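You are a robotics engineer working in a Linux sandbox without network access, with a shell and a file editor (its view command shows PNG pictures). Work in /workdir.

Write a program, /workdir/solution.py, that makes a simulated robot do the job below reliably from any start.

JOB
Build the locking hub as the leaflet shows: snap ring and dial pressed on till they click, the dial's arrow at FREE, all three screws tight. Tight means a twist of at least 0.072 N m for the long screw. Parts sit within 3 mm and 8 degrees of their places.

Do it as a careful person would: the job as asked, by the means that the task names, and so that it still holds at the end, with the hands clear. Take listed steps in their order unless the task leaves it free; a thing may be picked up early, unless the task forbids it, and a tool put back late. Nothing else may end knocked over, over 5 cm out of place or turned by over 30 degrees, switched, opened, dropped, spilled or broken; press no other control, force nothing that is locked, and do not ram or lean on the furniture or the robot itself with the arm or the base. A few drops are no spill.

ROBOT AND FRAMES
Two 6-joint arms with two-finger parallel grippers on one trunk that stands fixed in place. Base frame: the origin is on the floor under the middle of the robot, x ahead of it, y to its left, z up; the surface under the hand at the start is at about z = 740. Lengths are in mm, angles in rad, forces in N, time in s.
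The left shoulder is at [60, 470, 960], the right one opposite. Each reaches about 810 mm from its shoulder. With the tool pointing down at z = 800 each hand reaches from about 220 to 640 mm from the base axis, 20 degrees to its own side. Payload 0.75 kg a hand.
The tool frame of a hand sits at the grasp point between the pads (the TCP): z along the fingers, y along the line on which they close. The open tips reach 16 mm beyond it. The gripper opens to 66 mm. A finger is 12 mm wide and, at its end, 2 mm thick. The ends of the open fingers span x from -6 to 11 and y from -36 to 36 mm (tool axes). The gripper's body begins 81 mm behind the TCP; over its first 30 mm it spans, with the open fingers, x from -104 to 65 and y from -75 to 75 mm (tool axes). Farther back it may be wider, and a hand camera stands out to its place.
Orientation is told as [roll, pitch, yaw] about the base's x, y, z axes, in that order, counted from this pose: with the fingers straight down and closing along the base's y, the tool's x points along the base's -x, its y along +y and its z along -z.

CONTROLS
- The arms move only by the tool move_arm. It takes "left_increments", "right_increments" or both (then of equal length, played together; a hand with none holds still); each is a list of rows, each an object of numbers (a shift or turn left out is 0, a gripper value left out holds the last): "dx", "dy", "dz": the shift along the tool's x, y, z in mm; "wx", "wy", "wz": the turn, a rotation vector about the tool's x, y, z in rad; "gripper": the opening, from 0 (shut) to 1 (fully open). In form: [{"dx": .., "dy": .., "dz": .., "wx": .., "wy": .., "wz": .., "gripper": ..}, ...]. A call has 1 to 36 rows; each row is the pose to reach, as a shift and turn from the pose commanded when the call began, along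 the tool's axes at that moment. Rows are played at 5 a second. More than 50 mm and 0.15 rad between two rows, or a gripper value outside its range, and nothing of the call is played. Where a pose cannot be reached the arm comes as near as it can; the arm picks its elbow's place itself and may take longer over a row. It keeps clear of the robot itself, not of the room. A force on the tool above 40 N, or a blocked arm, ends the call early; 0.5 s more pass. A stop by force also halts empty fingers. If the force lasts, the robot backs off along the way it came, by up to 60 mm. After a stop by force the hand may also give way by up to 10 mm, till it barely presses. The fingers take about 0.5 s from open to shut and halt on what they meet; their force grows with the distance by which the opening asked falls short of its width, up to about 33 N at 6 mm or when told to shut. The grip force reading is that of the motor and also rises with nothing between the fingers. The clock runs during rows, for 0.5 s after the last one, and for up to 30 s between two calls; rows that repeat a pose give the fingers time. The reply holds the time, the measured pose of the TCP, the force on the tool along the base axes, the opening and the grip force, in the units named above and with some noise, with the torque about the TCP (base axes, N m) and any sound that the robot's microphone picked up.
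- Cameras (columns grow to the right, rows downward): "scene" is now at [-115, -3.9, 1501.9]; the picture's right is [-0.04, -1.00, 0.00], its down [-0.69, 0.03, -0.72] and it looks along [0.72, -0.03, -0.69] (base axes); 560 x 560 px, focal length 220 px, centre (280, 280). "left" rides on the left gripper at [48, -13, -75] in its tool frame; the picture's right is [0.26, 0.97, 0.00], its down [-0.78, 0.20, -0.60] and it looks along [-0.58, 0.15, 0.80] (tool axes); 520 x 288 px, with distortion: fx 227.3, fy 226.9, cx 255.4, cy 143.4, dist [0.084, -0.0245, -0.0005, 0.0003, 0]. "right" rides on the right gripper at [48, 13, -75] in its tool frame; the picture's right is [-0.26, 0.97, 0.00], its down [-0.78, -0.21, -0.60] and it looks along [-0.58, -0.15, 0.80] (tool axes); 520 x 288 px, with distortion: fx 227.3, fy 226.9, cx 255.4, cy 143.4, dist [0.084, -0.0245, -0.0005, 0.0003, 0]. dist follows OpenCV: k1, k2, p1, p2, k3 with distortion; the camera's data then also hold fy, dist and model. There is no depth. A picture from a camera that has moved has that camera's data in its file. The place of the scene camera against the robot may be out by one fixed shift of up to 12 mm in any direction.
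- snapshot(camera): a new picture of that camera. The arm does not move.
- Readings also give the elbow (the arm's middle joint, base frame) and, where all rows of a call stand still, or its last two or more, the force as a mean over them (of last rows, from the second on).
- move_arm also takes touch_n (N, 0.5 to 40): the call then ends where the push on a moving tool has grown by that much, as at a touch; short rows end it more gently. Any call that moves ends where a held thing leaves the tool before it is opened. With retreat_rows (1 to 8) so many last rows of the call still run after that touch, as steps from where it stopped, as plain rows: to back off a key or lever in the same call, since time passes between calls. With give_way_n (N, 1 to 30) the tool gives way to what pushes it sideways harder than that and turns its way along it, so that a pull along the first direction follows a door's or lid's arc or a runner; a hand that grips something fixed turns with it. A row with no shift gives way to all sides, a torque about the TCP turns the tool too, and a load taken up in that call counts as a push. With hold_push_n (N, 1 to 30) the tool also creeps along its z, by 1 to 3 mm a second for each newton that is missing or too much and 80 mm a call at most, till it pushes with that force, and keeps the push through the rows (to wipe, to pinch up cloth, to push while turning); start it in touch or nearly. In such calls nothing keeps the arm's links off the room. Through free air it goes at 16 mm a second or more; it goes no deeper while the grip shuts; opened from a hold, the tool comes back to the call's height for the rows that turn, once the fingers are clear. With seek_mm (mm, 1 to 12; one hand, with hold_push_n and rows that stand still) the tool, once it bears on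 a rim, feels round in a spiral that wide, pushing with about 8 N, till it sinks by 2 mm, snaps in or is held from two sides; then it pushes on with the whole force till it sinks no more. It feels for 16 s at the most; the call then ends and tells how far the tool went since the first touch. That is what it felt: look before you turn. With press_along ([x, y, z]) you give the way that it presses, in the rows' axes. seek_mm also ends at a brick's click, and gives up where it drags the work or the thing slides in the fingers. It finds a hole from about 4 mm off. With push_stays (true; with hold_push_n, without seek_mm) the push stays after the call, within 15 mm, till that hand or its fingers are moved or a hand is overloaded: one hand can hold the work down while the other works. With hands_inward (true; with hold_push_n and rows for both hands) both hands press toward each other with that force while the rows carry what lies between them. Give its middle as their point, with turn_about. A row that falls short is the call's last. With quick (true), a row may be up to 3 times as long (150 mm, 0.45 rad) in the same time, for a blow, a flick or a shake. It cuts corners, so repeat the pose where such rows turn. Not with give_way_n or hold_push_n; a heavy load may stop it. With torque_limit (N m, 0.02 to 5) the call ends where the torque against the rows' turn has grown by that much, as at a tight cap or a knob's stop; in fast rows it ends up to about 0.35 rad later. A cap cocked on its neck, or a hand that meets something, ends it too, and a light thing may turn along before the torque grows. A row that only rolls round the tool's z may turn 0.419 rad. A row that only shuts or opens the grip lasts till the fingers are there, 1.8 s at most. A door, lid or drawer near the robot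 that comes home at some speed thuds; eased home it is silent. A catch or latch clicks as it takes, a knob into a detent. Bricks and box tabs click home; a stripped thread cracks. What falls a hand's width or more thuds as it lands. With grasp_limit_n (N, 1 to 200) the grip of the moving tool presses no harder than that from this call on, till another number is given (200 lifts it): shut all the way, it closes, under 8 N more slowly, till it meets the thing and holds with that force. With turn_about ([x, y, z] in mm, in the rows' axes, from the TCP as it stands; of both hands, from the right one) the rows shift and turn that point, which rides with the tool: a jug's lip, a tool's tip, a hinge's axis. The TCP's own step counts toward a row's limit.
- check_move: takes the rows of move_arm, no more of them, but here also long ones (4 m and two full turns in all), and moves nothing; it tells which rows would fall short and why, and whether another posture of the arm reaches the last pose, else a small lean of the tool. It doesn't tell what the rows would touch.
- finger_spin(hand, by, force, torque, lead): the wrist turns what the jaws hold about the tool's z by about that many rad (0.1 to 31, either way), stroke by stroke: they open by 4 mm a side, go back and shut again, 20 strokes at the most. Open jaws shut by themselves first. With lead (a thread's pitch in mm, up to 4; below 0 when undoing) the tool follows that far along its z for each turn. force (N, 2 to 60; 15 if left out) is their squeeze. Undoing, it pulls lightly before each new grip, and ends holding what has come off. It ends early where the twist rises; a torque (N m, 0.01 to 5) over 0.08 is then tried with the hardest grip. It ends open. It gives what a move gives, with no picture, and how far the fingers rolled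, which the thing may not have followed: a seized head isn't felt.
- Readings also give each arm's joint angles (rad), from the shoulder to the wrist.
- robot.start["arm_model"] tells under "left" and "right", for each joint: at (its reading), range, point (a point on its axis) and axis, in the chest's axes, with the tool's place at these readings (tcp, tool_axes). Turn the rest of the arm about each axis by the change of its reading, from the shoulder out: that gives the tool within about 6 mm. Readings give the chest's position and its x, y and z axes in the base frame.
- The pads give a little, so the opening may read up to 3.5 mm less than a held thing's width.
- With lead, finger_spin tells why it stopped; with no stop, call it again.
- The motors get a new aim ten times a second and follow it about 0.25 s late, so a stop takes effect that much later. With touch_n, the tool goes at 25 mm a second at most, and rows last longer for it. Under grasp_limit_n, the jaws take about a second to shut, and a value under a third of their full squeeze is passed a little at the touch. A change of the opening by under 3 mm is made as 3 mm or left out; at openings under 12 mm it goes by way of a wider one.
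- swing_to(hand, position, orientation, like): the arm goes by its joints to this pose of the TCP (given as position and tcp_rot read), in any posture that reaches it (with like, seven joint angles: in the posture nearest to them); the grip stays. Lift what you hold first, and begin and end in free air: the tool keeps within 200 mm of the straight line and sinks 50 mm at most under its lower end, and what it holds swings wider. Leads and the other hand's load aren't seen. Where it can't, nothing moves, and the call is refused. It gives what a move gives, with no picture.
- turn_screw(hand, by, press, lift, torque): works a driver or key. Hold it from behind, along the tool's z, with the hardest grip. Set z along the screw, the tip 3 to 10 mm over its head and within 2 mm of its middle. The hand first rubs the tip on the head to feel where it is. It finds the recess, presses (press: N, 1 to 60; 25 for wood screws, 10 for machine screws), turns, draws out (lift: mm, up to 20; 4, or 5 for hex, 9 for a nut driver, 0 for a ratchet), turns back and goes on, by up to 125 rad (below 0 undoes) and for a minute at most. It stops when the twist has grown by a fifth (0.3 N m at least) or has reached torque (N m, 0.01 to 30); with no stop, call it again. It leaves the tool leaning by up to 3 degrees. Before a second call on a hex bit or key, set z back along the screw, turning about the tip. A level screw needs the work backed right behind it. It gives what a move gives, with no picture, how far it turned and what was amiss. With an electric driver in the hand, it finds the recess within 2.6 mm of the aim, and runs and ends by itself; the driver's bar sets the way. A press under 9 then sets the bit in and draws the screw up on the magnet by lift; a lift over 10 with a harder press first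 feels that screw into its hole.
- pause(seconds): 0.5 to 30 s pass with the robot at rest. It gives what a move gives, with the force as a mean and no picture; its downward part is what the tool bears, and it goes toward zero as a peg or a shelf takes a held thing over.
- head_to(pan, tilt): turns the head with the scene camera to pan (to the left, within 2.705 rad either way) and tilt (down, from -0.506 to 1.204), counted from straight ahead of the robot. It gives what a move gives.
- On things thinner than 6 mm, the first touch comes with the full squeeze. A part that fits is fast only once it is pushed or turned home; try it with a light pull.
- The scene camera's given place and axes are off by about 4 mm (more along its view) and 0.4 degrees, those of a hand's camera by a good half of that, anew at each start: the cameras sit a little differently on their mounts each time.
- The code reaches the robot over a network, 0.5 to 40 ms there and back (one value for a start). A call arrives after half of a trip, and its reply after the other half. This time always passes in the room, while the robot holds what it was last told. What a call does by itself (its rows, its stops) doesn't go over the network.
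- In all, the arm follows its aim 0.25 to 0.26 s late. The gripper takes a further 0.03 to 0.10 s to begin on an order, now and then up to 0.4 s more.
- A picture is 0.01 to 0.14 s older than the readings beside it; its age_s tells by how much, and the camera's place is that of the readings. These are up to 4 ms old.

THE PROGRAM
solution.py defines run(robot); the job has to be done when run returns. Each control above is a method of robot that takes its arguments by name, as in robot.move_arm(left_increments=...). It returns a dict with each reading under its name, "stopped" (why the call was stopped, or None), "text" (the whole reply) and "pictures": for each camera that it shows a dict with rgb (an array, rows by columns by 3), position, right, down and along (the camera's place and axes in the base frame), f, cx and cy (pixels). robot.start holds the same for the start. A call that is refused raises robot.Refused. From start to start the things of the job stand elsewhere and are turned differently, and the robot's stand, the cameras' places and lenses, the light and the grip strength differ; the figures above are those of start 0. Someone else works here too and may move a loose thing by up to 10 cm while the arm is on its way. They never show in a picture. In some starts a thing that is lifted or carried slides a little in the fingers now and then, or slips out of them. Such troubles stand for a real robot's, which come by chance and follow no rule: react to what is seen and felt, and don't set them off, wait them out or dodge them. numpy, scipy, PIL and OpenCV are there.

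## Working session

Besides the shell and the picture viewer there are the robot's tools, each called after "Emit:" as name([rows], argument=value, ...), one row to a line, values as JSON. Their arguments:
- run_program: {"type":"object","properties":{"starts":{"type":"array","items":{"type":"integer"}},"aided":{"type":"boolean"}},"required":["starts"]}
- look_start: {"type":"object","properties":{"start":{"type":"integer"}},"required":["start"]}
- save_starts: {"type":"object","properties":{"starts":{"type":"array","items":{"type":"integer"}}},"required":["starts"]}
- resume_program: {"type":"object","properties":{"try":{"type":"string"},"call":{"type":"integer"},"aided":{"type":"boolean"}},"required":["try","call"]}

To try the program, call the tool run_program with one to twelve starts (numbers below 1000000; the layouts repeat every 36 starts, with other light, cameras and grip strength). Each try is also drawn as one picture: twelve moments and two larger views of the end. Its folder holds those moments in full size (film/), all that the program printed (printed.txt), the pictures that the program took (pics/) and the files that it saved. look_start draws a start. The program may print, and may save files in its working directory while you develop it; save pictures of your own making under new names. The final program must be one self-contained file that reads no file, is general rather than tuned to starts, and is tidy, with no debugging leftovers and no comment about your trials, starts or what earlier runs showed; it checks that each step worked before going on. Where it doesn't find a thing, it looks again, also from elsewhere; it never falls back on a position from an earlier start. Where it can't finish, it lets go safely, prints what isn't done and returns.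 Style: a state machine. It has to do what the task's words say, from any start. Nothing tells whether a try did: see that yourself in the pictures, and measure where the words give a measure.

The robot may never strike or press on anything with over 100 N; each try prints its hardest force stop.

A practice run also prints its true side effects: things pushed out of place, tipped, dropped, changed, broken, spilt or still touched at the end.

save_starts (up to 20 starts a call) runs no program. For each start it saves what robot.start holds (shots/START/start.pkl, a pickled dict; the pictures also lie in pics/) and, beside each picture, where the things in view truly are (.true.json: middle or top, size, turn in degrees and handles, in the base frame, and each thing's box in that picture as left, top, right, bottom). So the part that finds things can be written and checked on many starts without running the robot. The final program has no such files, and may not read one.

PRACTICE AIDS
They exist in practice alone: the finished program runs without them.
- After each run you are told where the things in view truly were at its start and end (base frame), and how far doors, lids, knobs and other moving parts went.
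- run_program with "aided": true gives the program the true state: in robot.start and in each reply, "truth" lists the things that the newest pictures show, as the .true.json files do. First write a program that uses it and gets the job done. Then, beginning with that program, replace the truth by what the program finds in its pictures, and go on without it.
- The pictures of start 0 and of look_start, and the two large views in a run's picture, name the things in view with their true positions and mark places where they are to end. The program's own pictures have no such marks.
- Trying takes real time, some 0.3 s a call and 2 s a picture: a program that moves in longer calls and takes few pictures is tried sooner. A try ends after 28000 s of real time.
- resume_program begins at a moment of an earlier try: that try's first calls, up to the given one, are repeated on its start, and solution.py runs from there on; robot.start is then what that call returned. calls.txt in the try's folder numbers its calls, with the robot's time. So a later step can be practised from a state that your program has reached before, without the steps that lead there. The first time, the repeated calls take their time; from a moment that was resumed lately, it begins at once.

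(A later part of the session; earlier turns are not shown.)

```bash
cd /workdir && cat src/d_camera.py src/d_fit.py src/e_shapes.py src/f_plan.py
```

```text
# ---------------------------------------------------------------- pictures

LIGHT = np.array([1.0, 1.0, 1.0]) / 3
DARK = -LIGHT
RED = np.array([1.0, -0.5, -0.5])
GREEN = np.array([-0.5, 1.0, -0.5])
YELLOW = np.array([0.5, 0.5, -1.0])
BLUE = np.array([-1.0, 0.0, 1.0])
ANY = np.zeros(3)

FINGER = np.array([[8.3, 0.75, 18.2], [-1.5, 0.3, 17.0], [-23.6, 6.3, -45.0], [17.1, 19.1, -25.0]])
FINGER_HULLS = [
    np.vstack([FINGER, [[-34, 9, -75], [20.5, 26, -42], [18, 7, -36], [20, 34, -70]]]),
    np.array([[18, 7, -36], [25, 8, -46], [28, 9, -56], [27, 10, -66], [18, 26, -36], [25, 26, -46],
              [28, 27, -56], [27, 28, -66], [0, 10, -75], [0, 30, -75]], float)]
HAND_HULLS = [np.array([[x, y, z] for x in (-30, 30) for y in (-75, 75) for z in (-81, -110)], float),
              np.array([[x, y, z] for x, z in ((57, -68), (70, -85), (30, -100), (30, -60)) for y in (-27, 27)], float),
              np.array([[x, y, z] for x in (-104, -40) for y in (-30, 30) for z in (-81, -110)], float)]


def nominal_mount(sign):
    """A hand camera's place in the tool frame, as drawn."""
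    along = unit(np.array([-0.577, -0.1535 * sign, 0.802]))
    right = np.array([-0.2565 * sign, 0.9665, 0.0])
    right = unit(right - along * (right @ along))
    return pose([47.7, 12.6 * sign, -74.8], np.column_stack([right, np.cross(along, right), along]))


def on_fingers(points, width):
    """Points of one finger, put on both fingers at this opening."""
    return [(points + [0, width / 2, 0]) * [1, side, 1] for side in (1, -1)]


class Picture:
    """One picture with its lens, the camera's place, and the pixels that something near hides."""

    def __init__(self, data, place=None):
        self.rgb = data["rgb"].astype(np.float32)
        self.tones = 60 * np.log(self.rgb + 25)
        self.slopes = [ndimage.gaussian_filter(self.tones, (1.3, 1.3, 0), order) for order in ((0, 1, 0), (1, 0, 0))]
        self.focal = np.array([data["f"], data.get("fy", data["f"])])
        self.centre = np.array([data["cx"], data["cy"]])
        self.dist = np.asarray(data.get("dist", np.zeros(5)), float)
        self.blocked = np.zeros(self.rgb.shape[:2], np.uint8)
        if place is None:
            u, _, vt = np.linalg.svd(np.column_stack([data["right"], data["down"], data["along"]]))
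            place = pose(data["position"], u @ vt)
        self.pose = place

    def pixels(self, P):
        """Where points in the camera's frame are seen."""
        z = np.maximum(P[..., 2], 1.0)
        x, y = np.clip(P[..., 0] / z, -1.6, 1.6), np.clip(P[..., 1] / z, -1.6, 1.6)
        k1, k2, p1, p2, k3 = self.dist
        r = x * x + y * y
        g = 1 + np.minimum(r, 2.0) * (k1 + np.minimum(r, 2.0) * (k2 + r * k3))
        u = x * g + 2 * p1 * x * y + p2 * (r + 2 * x * x)
        v = y * g + p1 * (r + 2 * y * y) + 2 * p2 * x * y
        return np.stack([u, v], -1) * self.focal + self.centre

    def project(self, P):
        return self.pixels(apply(inv(self.pose), P))

    def rays(self, uv):
        K = np.array([[self.focal[0], 0, self.centre[0]], [0, self.focal[1], self.centre[1]], [0, 0, 1]])
        xy = cv2.undistortPoints(np.asarray(uv, float).reshape(-1, 1, 2), K, self.dist).reshape(-1, 2)
        return unit(np.c_[xy, np.ones(len(xy))]) @ self.pose[:3, :3].T

    def clear(self, uv):
        rows, cols = self.blocked.shape
        u, v = np.round(uv[..., 0]).astype(int), np.round(uv[..., 1]).astype(int)
        inside = (u > 2) & (u < cols - 3) & (v > 2) & (v < rows - 3)
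        return inside & (self.blocked[np.clip(v, 0, rows - 1), np.clip(u, 0, cols - 1)] == 0)

    def cover(self, points, margin=2):
        """Marks what the hull of these points hides."""
        a, b = np.triu_indices(len(points), 1)
        dense = np.vstack([points[a] + t * (points[b] - points[a]) for t in (0, 0.25, 0.5, 0.75, 1)])
        hull = cv2.convexHull(np.round(self.project(dense)).astype(np.int32))
        cv2.fillConvexPoly(self.blocked, hull, 1)
        cv2.polylines(self.blocked, [hull], True, 1, 2 * margin)


def sample(image, uv):
    uv = uv.astype(np.float32)
    return cv2.remap(image, uv[..., 0], uv[..., 1], cv2.INTER_LINEAR, borderMode=cv2.BORDER_REPLICATE)


# ---------------------------------------------------------------- shapes and their fitting
#
# An edge sample is a row of four vectors: its point, the direction of the edge, the direction that
# leads off the face that it bounds, and the tone by which that face stands out from what is beside it.

def polygon(radius, centre=(0, 0), n=None):
    """Corners that run anticlockwise round a circle and close on the first."""
    n = n or int(np.clip(2.6 * radius, 16, 110))
    angles = np.arange(n + 1) * 2 * np.pi / n
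    return np.c_[np.cos(angles), np.sin(angles)] * radius / np.cos(np.pi / n) + centre[:2]


def rounded_square(half, power=2.7):
    corners = unit(polygon(18.0))
    return corners * half / (abs(corners) ** power).sum(1, keepdims=True) ** (1 / power)


def rectangle(half_x, half_y, centre=(0, 0)):
    return np.array([[1, 1], [-1, 1], [-1, -1], [1, -1], [1, 1]]) * [half_x, half_y] + np.array(centre, float)


def segment(a, b, out, tone, n):
    a, b = np.array(a, float), np.array(b, float)
    t = (np.arange(n)[:, None] + 0.5) / n
    return np.c_[a + t * (b - a), np.tile(np.r_[unit(b - a), out, tone], (n, 1))]


def rim(corners, z, tone, step=2.0, hole=False):
    """Level edges through corners that run anticlockwise round a face, or round a hole in it."""
    corners = np.c_[np.array(corners, float), np.full(len(corners), z)]
    return np.vstack([segment(a, b, unit(np.cross(b - a, -UP if hole else UP)), tone, max(1, int(norm(b - a) / step)))
                      for a, b in zip(corners, corners[1:])])


def circle(radius, z, tone, centre=(0, 0), hole=False):
    return rim(polygon(radius, centre), z, tone, hole=hole)


def tube(outer, z0, z1, inner=0.0, centre=(0, 0)):
    return np.array([centre[0], centre[1], outer, inner, z0, z1], float)


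class Wall:
    """An upright wall round a convex solid or a bore. Which of its edges show depends on the eye."""

    def __init__(self, corners, z0, z1, tone, bevel=0.3, foot=True, top=True, brow=None, hole=False, step=2.0):
        self.corners, self.z0, self.z1, self.tone, self.hole, self.step = corners, z0, z1, tone, hole, step
        self.rims = []
        for wanted, z, way in ((foot, z0, -1), (top, z1, 1)):
            edges = rim(corners, z, tone, step, hole)
            edges[:, :3] -= bevel * (edges[:, 6:9] + way * UP)
            self.rims += [(edges, z, way)] * wanted
        if brow is not None:
            edges = rim(corners, z1, brow, step, hole)
            edges[:, :3] -= 2 * bevel * edges[:, 6:9]
            self.rims.append((edges, z1, -1))

    def outline(self, eye):
        found = [edges[(((eye - edges[:, :3]) * edges[:, 6:9]).sum(1) > 0) != ((eye[2] - z) * way > 0)]
                 for edges, z, way in self.rims]
        to = self.corners[:-1] - eye[:2]
        middle = to.mean(0)
        bearing = np.arctan2(to @ [-middle[1], middle[0]], to @ middle)
        if not self.hole and np.ptp(bearing) < 2.2:
            for k, side in ((bearing.argmax(), 1), (bearing.argmin(), -1)):
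                found.append(segment([*self.corners[k], self.z0 + 1], [*self.corners[k], self.z1 - 1],
                                     side * unit(np.cross(UP, [*to[k], 0])), self.tone,
                                     int(max(3, 1.5 * (self.z1 - self.z0) / self.step))))
        return found


class Shape:
    """A thing's fixed edges, its walls, and the tubes by which it hides what lies behind it."""

    def __init__(self, edges=(), walls=(), tubes=()):
        self.edges, self.walls, self.tubes = list(edges), list(walls), np.array(tubes).reshape(-1, 6)

    def outline(self, eye):
        edges = np.vstack([np.zeros((0, 12)), *self.edges, *(e for wall in self.walls for e in wall.outline(eye))])
        return edges[~self.hides(edges[:, :3], eye)]

    def hides(self, P, eye):
        """Which points cannot be seen from the eye."""
        x, y, outer, inner, z0, z1 = self.tubes.T
        ray = unit(eye - P)[:, :, None]
        climb = np.where(abs(ray[:, 2]) < 1e-6, 1e-6, ray[:, 2])
        first, last = np.sort([(z0 - P[:, 2:]) / climb, (z1 - P[:, 2:]) / climb], 0)
        first, u, v = np.maximum(first, 0.5), P[:, :1] - x, P[:, 1:2] - y
        nearest = np.clip(-(u * ray[:, 0] + v * ray[:, 1]) / (1.000001 - climb ** 2), first, last)
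        r = [np.hypot(u + t * ray[:, 0], v + t * ray[:, 1]) for t in (nearest, first, last)]
        return ((first < last) & (r[0] < outer) & (np.maximum(r[1], r[2]) > inner)).any(1)


class Thing:
    """A shape at a pose."""

    def __init__(self, shape, pose):
        self.shape, self.pose = shape, pose


def edges_in_view(shape, T, eye, others=()):
    """The edge samples of a shape at pose T that show past other shapes, each given with its pose."""
    edges = shape.outline(apply(inv(T), eye))
    for other, S in others:
        edges = edges[~other.hides(apply(inv(S) @ T, edges[:, :3]), apply(inv(S), eye))]
    return edges


def project_edges(picture, T, edges):
    """Edge samples in a picture, and the directions along and across them. T is in the camera's frame."""
    P = apply(T, edges[:, :3])
    uv = picture.pixels(P)
    along = unit(picture.pixels(P + 0.1 * edges[:, 3:6] @ T[:3, :3].T) - uv)
    across = np.c_[along[:, 1], -along[:, 0]]
    off_face = picture.pixels(P + 0.1 * edges[:, 6:9] @ T[:3, :3].T) - uv
    return uv, along, across * np.where((off_face * across).sum(1) < 0, -1, 1)[:, None]


def edge_strength(slope, edges):
    """How well slopes of tone (samples, places, channels) agree with what each edge sample expects."""
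    unsigned = np.sqrt((slope @ LIGHT) ** 2 + 0.6 * (slope @ BLUE) ** 2)
    return np.where(edges[:, 9:].any(1)[:, None], -np.einsum("nsc,nc->ns", slope, edges[:, 9:]), unsigned)


class Match:
    """The steps in tone that lie across a thing's edge samples in one picture."""

    def __init__(self, picture, T, edges, reach):
        uv, along, across = project_edges(picture, T, edges)
        steps = np.arange(-reach - 1.5, reach + 1.51, 0.5)
        line = uv[:, None] + steps[:, None] * across[:, None]
        profile = sum(sample(picture.tones, line + k * along[:, None]) for k in (-0.8, 0, 0.8)) / 3
        strength = edge_strength(2 * ndimage.gaussian_filter1d(profile, 1.2, axis=1, order=1, mode="nearest"), edges)
        middle = strength[:, 1:-1]
        peaks = (middle >= strength[:, :-2]) & (middle > strength[:, 2:]) & (middle > 1.5) & picture.clear(line[:, 1:-1])
        merit = np.where(peaks, np.sqrt(abs(middle)) * np.exp(-0.5 * (steps[1:-1] / (0.9 * reach)) ** 2), 0)
        rows, best = np.arange(len(uv)), merit.argmax(1) + 1
        before, peak, after = (strength[rows, best + k] for k in (-1, 0, 1))
        offset = steps[best] + 0.25 * (before - after) / np.minimum(before - 2 * peak + after, -1e-6)
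        seen = picture.clear(uv)
        found = seen & (merit.max(1) > 0)
        self.picture, self.seen, self.points, self.across = picture, int(seen.sum()), edges[found, :3], across[found]
        self.targets, self.weights = (uv + across * offset[:, None])[found], np.minimum(peak[found] / 7, 1)

    def weigh(self, T, scale):
        """What the match tells of a small motion of the thing, and where it pulls it."""
        P = apply(T, self.points)
        miss = ((self.targets - self.picture.pixels(P)) * self.across).sum(1)
        gain = self.across * self.picture.focal / P[:, 2:]
        push = np.c_[gain, -(gain * P[:, :2]).sum(1) / P[:, 2]] @ T[:3, :3]
        J = np.c_[push, np.cross(self.points, push)]
        trust = self.weights / (1 + (miss / scale) ** 2) ** 2
        self.merit = float((np.sqrt(self.weights) / (1 + miss ** 4)).sum())
        return J.T @ (J * trust[:, None]), J.T @ (trust * miss)


def doubt(sigmas, node=None, about=None):
    """The covariance of a pose from its doubts in mm and rad: along its own axes, or those of another frame."""
    A = np.eye(6) if node is None else adjoint(inv(node.pose) @ about)
    return A @ np.diag(np.square(sigmas)) @ A.T


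class Fit:
    """Fits things to pictures. Those things and cameras whose doubt is given move; the others stay.

    `riding` names the camera that a thing is carried with. `hiding` lists things that only hide the others.
    """

    def __init__(self, things, pictures, doubts, reaches=(5, 3, 2), starts=(), riding=(), hiding=()):
        self.poses = {node: node.pose for node in (*things, *pictures, *hiding)}
        self.poses.update(starts)
        self.slots = {node: slice(6 * k, 6 * k + 6) for k, node in enumerate(doubts)}
        for reach in reaches:
            views = [(picture, thing, self.visible(thing, picture, (*things, *hiding)))
                     for picture in pictures for thing in things]
            self.matches = {(picture, thing): Match(picture, self.between(picture, thing), edges, reach)
                            for picture, thing, edges in views if len(edges)}
            for k in range(4):
                self.settle(doubts, dict(riding), max(0.5, 0.35 * reach * 0.7 ** k))

    def between(self, a, b):
        return inv(self.poses[a]) @ self.poses[b]

    def visible(self, thing, picture, others):
        return edges_in_view(thing.shape, self.poses[thing], self.poses[picture][:3, 3],
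                             [(other.shape, self.poses[other]) for other in others if other is not thing])

    def settle(self, doubts, riding, scale):
        """One step toward the poses that agree best with the matches and with what was believed."""
        ties = [(*pair, *match.weigh(self.between(*pair), scale)) for pair, match in self.matches.items()]
        for node, covariance in doubts.items():
            carrier, information = riding.get(node), np.linalg.inv(covariance)
            believed = self.poses[carrier] @ inv(carrier.pose) @ node.pose if carrier else node.pose
            ties.append((carrier, node, information, -information @ untwist(inv(believed) @ self.poses[node])))
        self.information, total = np.zeros((6 * len(doubts),) * 2), np.zeros(6 * len(doubts))
        for a, b, information, pull in ties:
            A = np.zeros((6, len(total)))
            if a in self.slots:
                A[:, self.slots[a]] = -adjoint(self.between(b, a))
            if b in self.slots:
                A[:, self.slots[b]] = np.eye(6)
            self.information += A.T @ information @ A
            total += A.T @ pull
        step = np.linalg.solve(self.information, total)
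        for node, slot in self.slots.items():
            self.poses[node] = self.poses[node] @ twist(step[slot])

    def covariance(self, node):
        return np.linalg.inv(self.information)[self.slots[node], self.slots[node]]

    def score(self, *nodes):
        """The share of the edges in view that were found in their places: of all, of a thing, or in a picture."""
        matches = [match for pair, match in self.matches.items() if all(node in pair for node in nodes)]
< truncated lines 304-332 >
...d, count=2):
    """The likeliest turns of a shape about its own axis."""
    turns = [T @ pose(R=rot_z(a)) for a in np.arange(0, period, 0.06)]
    merit = [sum(agreement(shape, picture, S, np.zeros((1, 3)))[0] for picture in pictures) for S in turns]
    best = np.flatnonzero(merit == ndimage.maximum_filter1d(merit, 5, mode="wrap"))
    return [turns[k] for k in sorted(best, key=lambda k: -merit[k])[:count]]


def refine(shape, pictures, T, sigmas, reaches=(5, 3, 2), hiding=()):
    """The score and the pose of a shape that is fitted from a guess."""
    thing = Thing(shape, T)
    fit = Fit([thing], pictures, {thing: doubt(sigmas)}, reaches, hiding=hiding)
    return fit.score(), fit.poses[thing]


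def spot(shape, pictures, guesses, span, sigmas, period=0.0, tries=3, hiding=()):
    """Finds a shape near one of some guesses, at any turn if its look repeats only after `period`."""
    starts = peaks(shape, pictures[-1], guesses, span, tries, hiding)
    if period:
        centred = [refine(shape, pictures, T, np.r_[sigmas[:5], 1e-3], (4, 2), hiding)[1] for T in starts]
        starts = [S for T in centred for S in best_turns(shape, pictures, T, period)]
    return max((refine(shape, pictures, T, sigmas, hiding=hiding) for T in starts), key=lambda found: found[0])


def fit_mount(data, sign, width):
    """A hand camera's true place on its hand, from the outline of the fingers."""
    near, far, back, outer = FINGER
    one = [(0.85 * near + 0.15 * far, 0.85 * far + 0.15 * near, [0, -1, 1], 8),
           (0.97 * far + 0.03 * back, back, [-1, -1, 0], 25), (0.95 * near + 0.05 * outer, outer, [1, 0, 0.3], 25)]
    edges = [segment(*on_fingers(np.array([a, b]), width)[k], np.array(out) * [1, side, 1], DARK, n)
             for a, b, out, n in one for k, side in enumerate((1, -1))]
    fingers, picture = Thing(Shape(edges), inv(nominal_mount(sign))), Picture(data, np.eye(4))
    fits = [Fit([fingers], [picture], {fingers: doubt([3, 3, 3, 0.004, 0.004, 0.004])}, (8, 5, 3, 2),
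                {fingers: fingers.pose @ pose(3.5 * (np.array(shift) - 1))}) for shift in np.ndindex(3, 3, 3)]
    best = max(fits, key=Fit.score)
    return best.score(), inv(best.poses[fingers])


# ---------------------------------------------------------------- the parts of the hub
#
# A part's frame lies in the middle of its underside, with its axes as the base's once it is fitted.
# The base's frame lies in the middle of the flange's top.

FLANGE = 770.0
BOLT_CIRCLE = 37.5
SCREW_PLACES = [polar(BOLT_CIRCLE, np.radians(a)) for a in (0, 130, -130)]
PIN_PLACES = [polar(BOLT_CIRCLE, np.radians(a)) for a in (45, -45)]
ARROW = [(1.55, -12.2), (1.55, 7.7), (4.5, 7.7), (0, 20.1), (-4.5, 7.7), (-1.55, 7.7), (-1.55, -12.2), (1.55, -12.2)]


def holes(radius, z, places):
    return [circle(radius, z, LIGHT, place, hole=True) for place in places]


def tabs(inner, outer, half, z, tone, hole=False):
    """The outline of two lugs or keyways, to the left and to the right."""
    corners = np.array([(half, inner), (half, outer), (-half, outer), (-half, inner)])
    return [rim(side * corners, z, tone, 1.0, hole) for side in (1, -1)]


def between_tabs(edges):
    return edges[abs(edges[:, 0]) > 5.5]


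def ring(outer, inner, height, tone, bevel):
    return Shape(walls=[Wall(polygon(outer), 0, height, tone, bevel),
                        Wall(polygon(inner), 0, height, tone + 0.5 * LIGHT, bevel, brow=LIGHT, hole=True)],
                 tubes=[tube(outer - 1, 0.5, height - 0.5, inner + 0.8)])


BASE = Shape([*holes(2.45, 0, SCREW_PLACES), *holes(4.05, 0, PIN_PLACES), circle(6.75, 33.1, ANY),
              *[circle(5.1, -18.2, LIGHT, corner) for corner in rectangle(46.35, 58.4)[:4]]],
             [Wall(rectangle(58.6, 70.75), -29, -22, DARK, 0.4, step=4.0),
              Wall(polygon(48.05), -22, 0, ANY, 0.0, foot=False, brow=ANY)],
             [tube(47.0, -22, -0.5), tube(9.5, 0, 24), tube(7.5, 0, 32)])
PIN = Shape(walls=[Wall(polygon(3.95), 0, 26, DARK, 0.7)], tubes=[tube(3.3, 0.8, 25.2)])
WASHER = ring(19.0, 11.5, 4, YELLOW, 0.35)
GEAR = Shape([rim([polar(11.65, k * np.pi / 3 + np.pi / 6)[:2] for k in range(7)], 20, LIGHT, 1.5, hole=True)],
             [Wall(polygon(18.65), 0, 20, DARK, 0.5)], [tube(17.5, 0.6, 19.4, 12.5)])
SNAP_RING = ring(14.0, 8.45, 6, YELLOW, 0.3)
SPRING = Shape(walls=[Wall(polygon(24.35), 0.5, 26, BLUE, 0.0), Wall(polygon(20.4), 0.5, 26, BLUE, 0.0, hole=True)],
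               tubes=[tube(23.5, 1, 25, 21.5)])
BODY = Shape([circle(44.9, 34, LIGHT), between_tabs(circle(30.1, 34, LIGHT, hole=True)), *holes(2.95, 34, SCREW_PLACES),
              *holes(3.95, 34, PIN_PLACES), *tabs(31.5, 35.05, 3.95, 34, LIGHT, hole=True)],
             [Wall(polygon(45.05), 0, 34, ANY, 0.5, top=False)], [tube(44.2, 0.6, 33.5, 30.8)])
CLUTCH = Shape(walls=[Wall(polygon(29.5), 0.8, 14, YELLOW, 0.0),
                      *[Wall(rectangle(3.6, 2.9, (0, y)), 0.8, 14, YELLOW, 0.0, step=1.5) for y in (-30.9, 30.9)]],
               tubes=[tube(28.9, 1.2, 13.6, 18), *[tube(2.8, 1.2, 13.6, centre=(0, y)) for y in (-30.5, 30.5)]])
CAM = Shape([circle(7.0, 25.6, ANY)],
            [Wall(polygon(27.0), 5.6, 14.3, LIGHT), Wall(polygon(6.9), 14.3, 25.6, ANY, foot=False, top=False)],
            [tube(26.3, 6.1, 13.8), tube(6.3, 13, 25.1)])
COVER = Shape([circle(7.5, 20, ANY, hole=True), *holes(2.95, 20, SCREW_PLACES), circle(3.0, 20, GREEN, (0, 30.7)),
               circle(3.0, 20, RED, (0, -30.7))],
              [Wall(polygon(45.0), 0.6, 20, DARK, 0.05, brow=ANY)], [tube(44.2, 1.0, 19.5, 8.0)])
SCREW = Shape([circle(2.75, 64, LIGHT, hole=True)],
              [Wall(polygon(4.55, n=30), 60.5, 64, ANY, 0.65, step=1.0), Wall(polygon(2.5), 0, 60, ANY, top=False, step=3.0)],
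              [tube(3.85, 60.7, 63.3)])
DIAL = Shape([rim(ARROW, 25, LIGHT, 1.3)],
             [Wall(polygon(26.5), 1.0, 8, RED), Wall(rectangle(6.15, 21.75), 8, 25, RED, 0.4, foot=False)],
             [tube(25.7, 1.5, 7.5), *[tube(5.7, 7, 24.3, centre=(0, y)) for y in np.linspace(-15.5, 15.5, 9)]])

DRIVER = Shape(walls=[Wall(polygon(2.95), 4, 43.5, ANY, foot=False, top=False),
                      Wall(rounded_square(13.1, 3.0), 43.5, 47.5, YELLOW, 0.8, top=False),
                      Wall(rounded_square(12.1, 3.0), 55.1, 57.6, 0.5 * DARK - YELLOW, 0.0, top=False),
                      Wall(rounded_square(16.3), 66.3, 88, DARK, foot=False, top=False),
                      Wall(rounded_square(16.3), 88, 90.1, YELLOW, 0.0, top=False),
                      Wall(rounded_square(15.6), 90.9, 93, YELLOW, 0.0, foot=False)],
               tubes=[tube(11.2, 44, 66), tube(15.1, 66, 90.5), tube(2.3, 4, 43)])


class Part(Thing):
    """A loose part, how it is gripped, and where it goes. Its pose is where it was last seen.

    period: the turn after which it looks the same (0 if round). span: its width between the fingers.
    aside: how far from its axis the fingers close. low: how far above its underside the fingertips end.
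    avoid: how far the fingers must keep round from its lugs or keyways. steep: the most lean that it is lifted with.
    mate: the shape that it is aimed by.
    entry, free, seat: how high over the flange it meets its mate, is let go, and is at home.
    push: the most force that it is lowered with. force: the most that it is pressed home with.
    """

    def __init__(self, name, shape, radius, height, span, low, entry, free, seat, period=0.0, aside=0.0, avoid=0.0,
                 steep=1.0, place=(0, 0), mate=BASE, squeeze=200.0, spare=7.0, push=3.0, force=8.0):
        super().__init__(shape, None)
        self.name, self.radius, self.height, self.period, self.mate = name, radius, height, period, mate
        self.span, self.low, self.aside, self.avoid, self.steep, self.squeeze = span, low, aside, avoid, steep, squeeze
        self.entry, self.free, self.seat, self.push, self.force = entry, free, seat, push, force
        self.opening = min(span + 2 * spare, OPENING)
        self.home = pose([place[0], place[1], seat])

    def hull(self, T):
        return apply(T, [polar(self.radius, a, z) for a in np.arange(12) * np.pi / 6 for z in (0, self.height)])


def list_parts():
    """The parts in the leaflet's order."""
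    return [*[Part("dowel pin", PIN, 4, 26, 8, 15, 0, -8, -11, place=place, push=13.0, force=30.0) for place in PIN_PLACES],
            Part("bronze thrust washer", WASHER, 19, 4, 38, -2.5, 24, 5, 0),
            Part("drive gear", GEAR, 19, 20, 38, 8, 33, 6, 4, period=np.pi / 3, push=6.0),
            Part("snap ring", SNAP_RING, 14, 6, 28, -0.5, 33, 27.5, 25, force=36.0),
            Part("return spring", SPRING, 24.5, 26, 49, 15, 26, 2, 0, squeeze=12.0),
            Part("hub body", BODY, 45, 34, 15, 22, 15, 5, 0, period=2 * np.pi, aside=37.2, avoid=0.45),
            Part("clutch ring", CLUTCH, 33.5, 14, 59, 7.5, 34, 28.5, 26, period=np.pi, avoid=0.45),
            Part("nylon cam", CAM, 27, 26, 14, 16, 40, 36, 35),
            Part("hub cover", COVER, 45, 20, 40.5, 13, 49, 49, 34, period=2 * np.pi, aside=25.0, steep=0.36, spare=3.0,
                 mate=CAM),
            *[Part("long screw", SCREW, 4.6, 64, 9.2, 57, 54, 1, -6, place=place, mate=COVER) for place in SCREW_PLACES],
            Part("hub dial", DIAL, 26.5, 25, 12.5, 11, 61, 55, 54, period=2 * np.pi, mate=CAM, push=6.0, force=36.0)]


# ---------------------------------------------------------------- room and grips

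HEADINGS = np.radians(np.arange(0, 360, 10))
LEANS = np.array([0.0, 0.1, 0.2, 0.28, 0.35, 0.42, 0.48, 0.54, 0.6, 0.66, 0.72, 0.78, 0.86, 0.94])

# Points on the hand, each with the room that it needs.
FINGER_POINTS = np.array([[x, y, 17.6 - s, 0.5 + 0.06 * s] for s in (0, 4, 9, 15, 23, 33, 45, 60, 80)
                          for x in np.linspace(-1.5 - 0.36 * s, 8.3 + 0.2 * s, 3)
                          for y in (0.09 * s, min(2 + 0.4 * s, 24.0))])
BODY_POINTS = np.array([[x, y, -81, 5] for x in (-30, 0, 30) for y in np.arange(-75, 76, 15)]
                       + [[x, y, z, 4] for x, z in ((57, -68), (70, -85)) for y in (-27, -13, 0, 13, 27)]
                       + [[x, y, -81, 5] for x in (-104, -80, -55) for y in (-30, 0, 30)], float)
SIGHT_LINE = np.array([[48 - 45 * t, y * (1 - t), -75 + 89 * t, 2.0] for t in np.arange(0.15, 0.8, 0.08) for y in (-13, 13)])
PAD = np.array([[x, 0, 18.2 - 0.122 * (8.3 - x) - s] for s in np.arange(0, 9, 0.5)
                for x in np.linspace(-1.5 - 0.36 * s, 8.3 + 0.2 * s, 21)])


def hand_points(opening):
    fingers = [np.c_[points, FINGER_POINTS[:, 3]] for points in on_fingers(FINGER_POINTS[:, :3], opening)]
    return np.vstack([*fingers, BODY_POINTS])


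def block(T, top, radius=0.0, half=(0, 0)):
    """Something that stands on the table: a box with rounded corners, or a cylinder."""
    return np.array([T[0, 3], T[1, 3], yaw_of(T), half[0], half[1], radius, top])


def gaps(P, blocks):
    """The distances from points to blocks; below zero inside."""
    x, y, yaw, half_x, half_y, radius, top = np.array(blocks).T
    dx, dy = P[..., :1] - x, P[..., 1:2] - y
    u = abs(dx * np.cos(yaw) + dy * np.sin(yaw)) - half_x
    v = abs(dy * np.cos(yaw) - dx * np.sin(yaw)) - half_y
    side = np.hypot(np.maximum(u, 0), np.maximum(v, 0)) + np.minimum(np.maximum(u, v), 0) - radius
    over = P[..., 2:3] - top
    return np.hypot(np.maximum(side, 0), np.maximum(over, 0)) + np.minimum(np.maximum(side, over), 0)


def clearance(T, points, blocks):
    """The room that is left round the hand at poses T."""
    blocks = np.array(blocks)
    near = gaps(T[..., :3, 3].reshape(-1, 3), blocks).min(0)
    P = np.einsum("...ij,pj->...pi", T[..., :3, :3], points[:, :3]) + T[..., None, :3, 3]
    return (gaps(P, blocks[near <= max(160.0, near.min())]).min(-1) - points[:, 3]).min(-1)


def grip_pose(part, heading, lean, side=1):
    """The tool's pose in a part's frame, with the lowest few millimetres of the pads on the part's sides."""
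    pad = PAD @ tool_axes(0, lean).T
    lowest = pad[:, 2].min()
    middle = pad[pad[:, 2] < lowest + 4.0, 0].mean()
    return pose(rot_z(heading) @ [-middle, side * part.aside, part.low - lowest], tool_axes(heading, lean))


def all_grips(part):
    """A part's grips, by heading and then by side and lean, what each is worth in itself, and which can lift it."""
    sides = (1, -1) if part.aside else (1,)
    grips = np.array([[grip_pose(part, heading, lean, side) for side in sides for lean in LEANS] for heading in HEADINGS])
    allowed = np.where(abs(wrap(HEADINGS, np.pi)) >= part.avoid, 0.0, -9.0)
    leans = np.tile(LEANS, len(sides))
    return grips, allowed[:, None] - 0.5 * np.minimum(leans / part.steep, 1) ** 2, leans <= part.steep


def ease(arm, T, lift, points, blocks, close=()):
    """How comfortable working poses are, from 0 up to 2, or -1 where they will not do.

    The hand has to reach `lift` mm higher too. It should have room to `blocks`, and a clear view past them,
    and must not touch those in `close`.
    """
    slack = np.minimum(arm.slack(T), arm.slack(shifted(T, UP * lift)) + 3.0)
    value, reached = np.full(slack.shape, -1.0), slack >= 0
    if reached.any():
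        T = T[reached]
        room = np.where(clearance(T, points, close) < 0, -1.0, clearance(T, points, blocks))
        comfort = np.sqrt(np.clip(slack[reached] / 28.0, 0, 1)) + np.sqrt(np.clip(room / 10.0, 0, 1))
        value[reached] = np.where(room < 0, -1.0, comfort * np.where(clearance(T, SIGHT_LINE, blocks) < 0, 0.6, 1.0))
    return value


def in_view(arm, T, target, blocks):
    """Whether the camera of a hand at pose T sees a point past the blocks."""
    ray = apply(T, arm.mount[:3, 3]) - target
    return gaps(target + ray * np.linspace(12 / norm(ray), 1, 40)[:, None], blocks).min() > 2


def viewpoints(arm, target, distance, blocks, leans=(0.0, 0.15, 0.3, 0.45, 0.6, 0.75)):
    """Poses from which the hand's camera sees a point just beyond the open fingers, with their headings."""
    sight = unit(np.array([-17.0, 0.0, 50.0]) - arm.mount[:3, 3])
    points, views = hand_points(OPENING), []
    for lean in leans:
        for turn in np.arange(-1.2, 1.21, 0.2):
            R = tool_axes(arm.azimuth(target) + turn, lean)
            T = pose(target - R @ (arm.mount[:3, 3] + distance * sight), R)
            if arm.slack(T) > 6 and clearance(T, points, blocks) > 12:
                views.append((turn, lean, T))
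    return views


def watch_pose(arm, R, target, distance, blocks):
    """The pose with these axes from which the camera sees a point between the fingers, backed off till there is room."""
    sight = unit(np.array([10.0, 0.0, 52.0]) - arm.mount[:3, 3])
    T, points = pose(target - R @ (arm.mount[:3, 3] + distance * sight), R), hand_points(OPENING)
    for _ in range(30):
        if clearance(T, points, blocks) > 8:
            break
        T = shifted(T, UP * 2 - 2 * R[:, 2])
    return arm.raised(T, 0)
```

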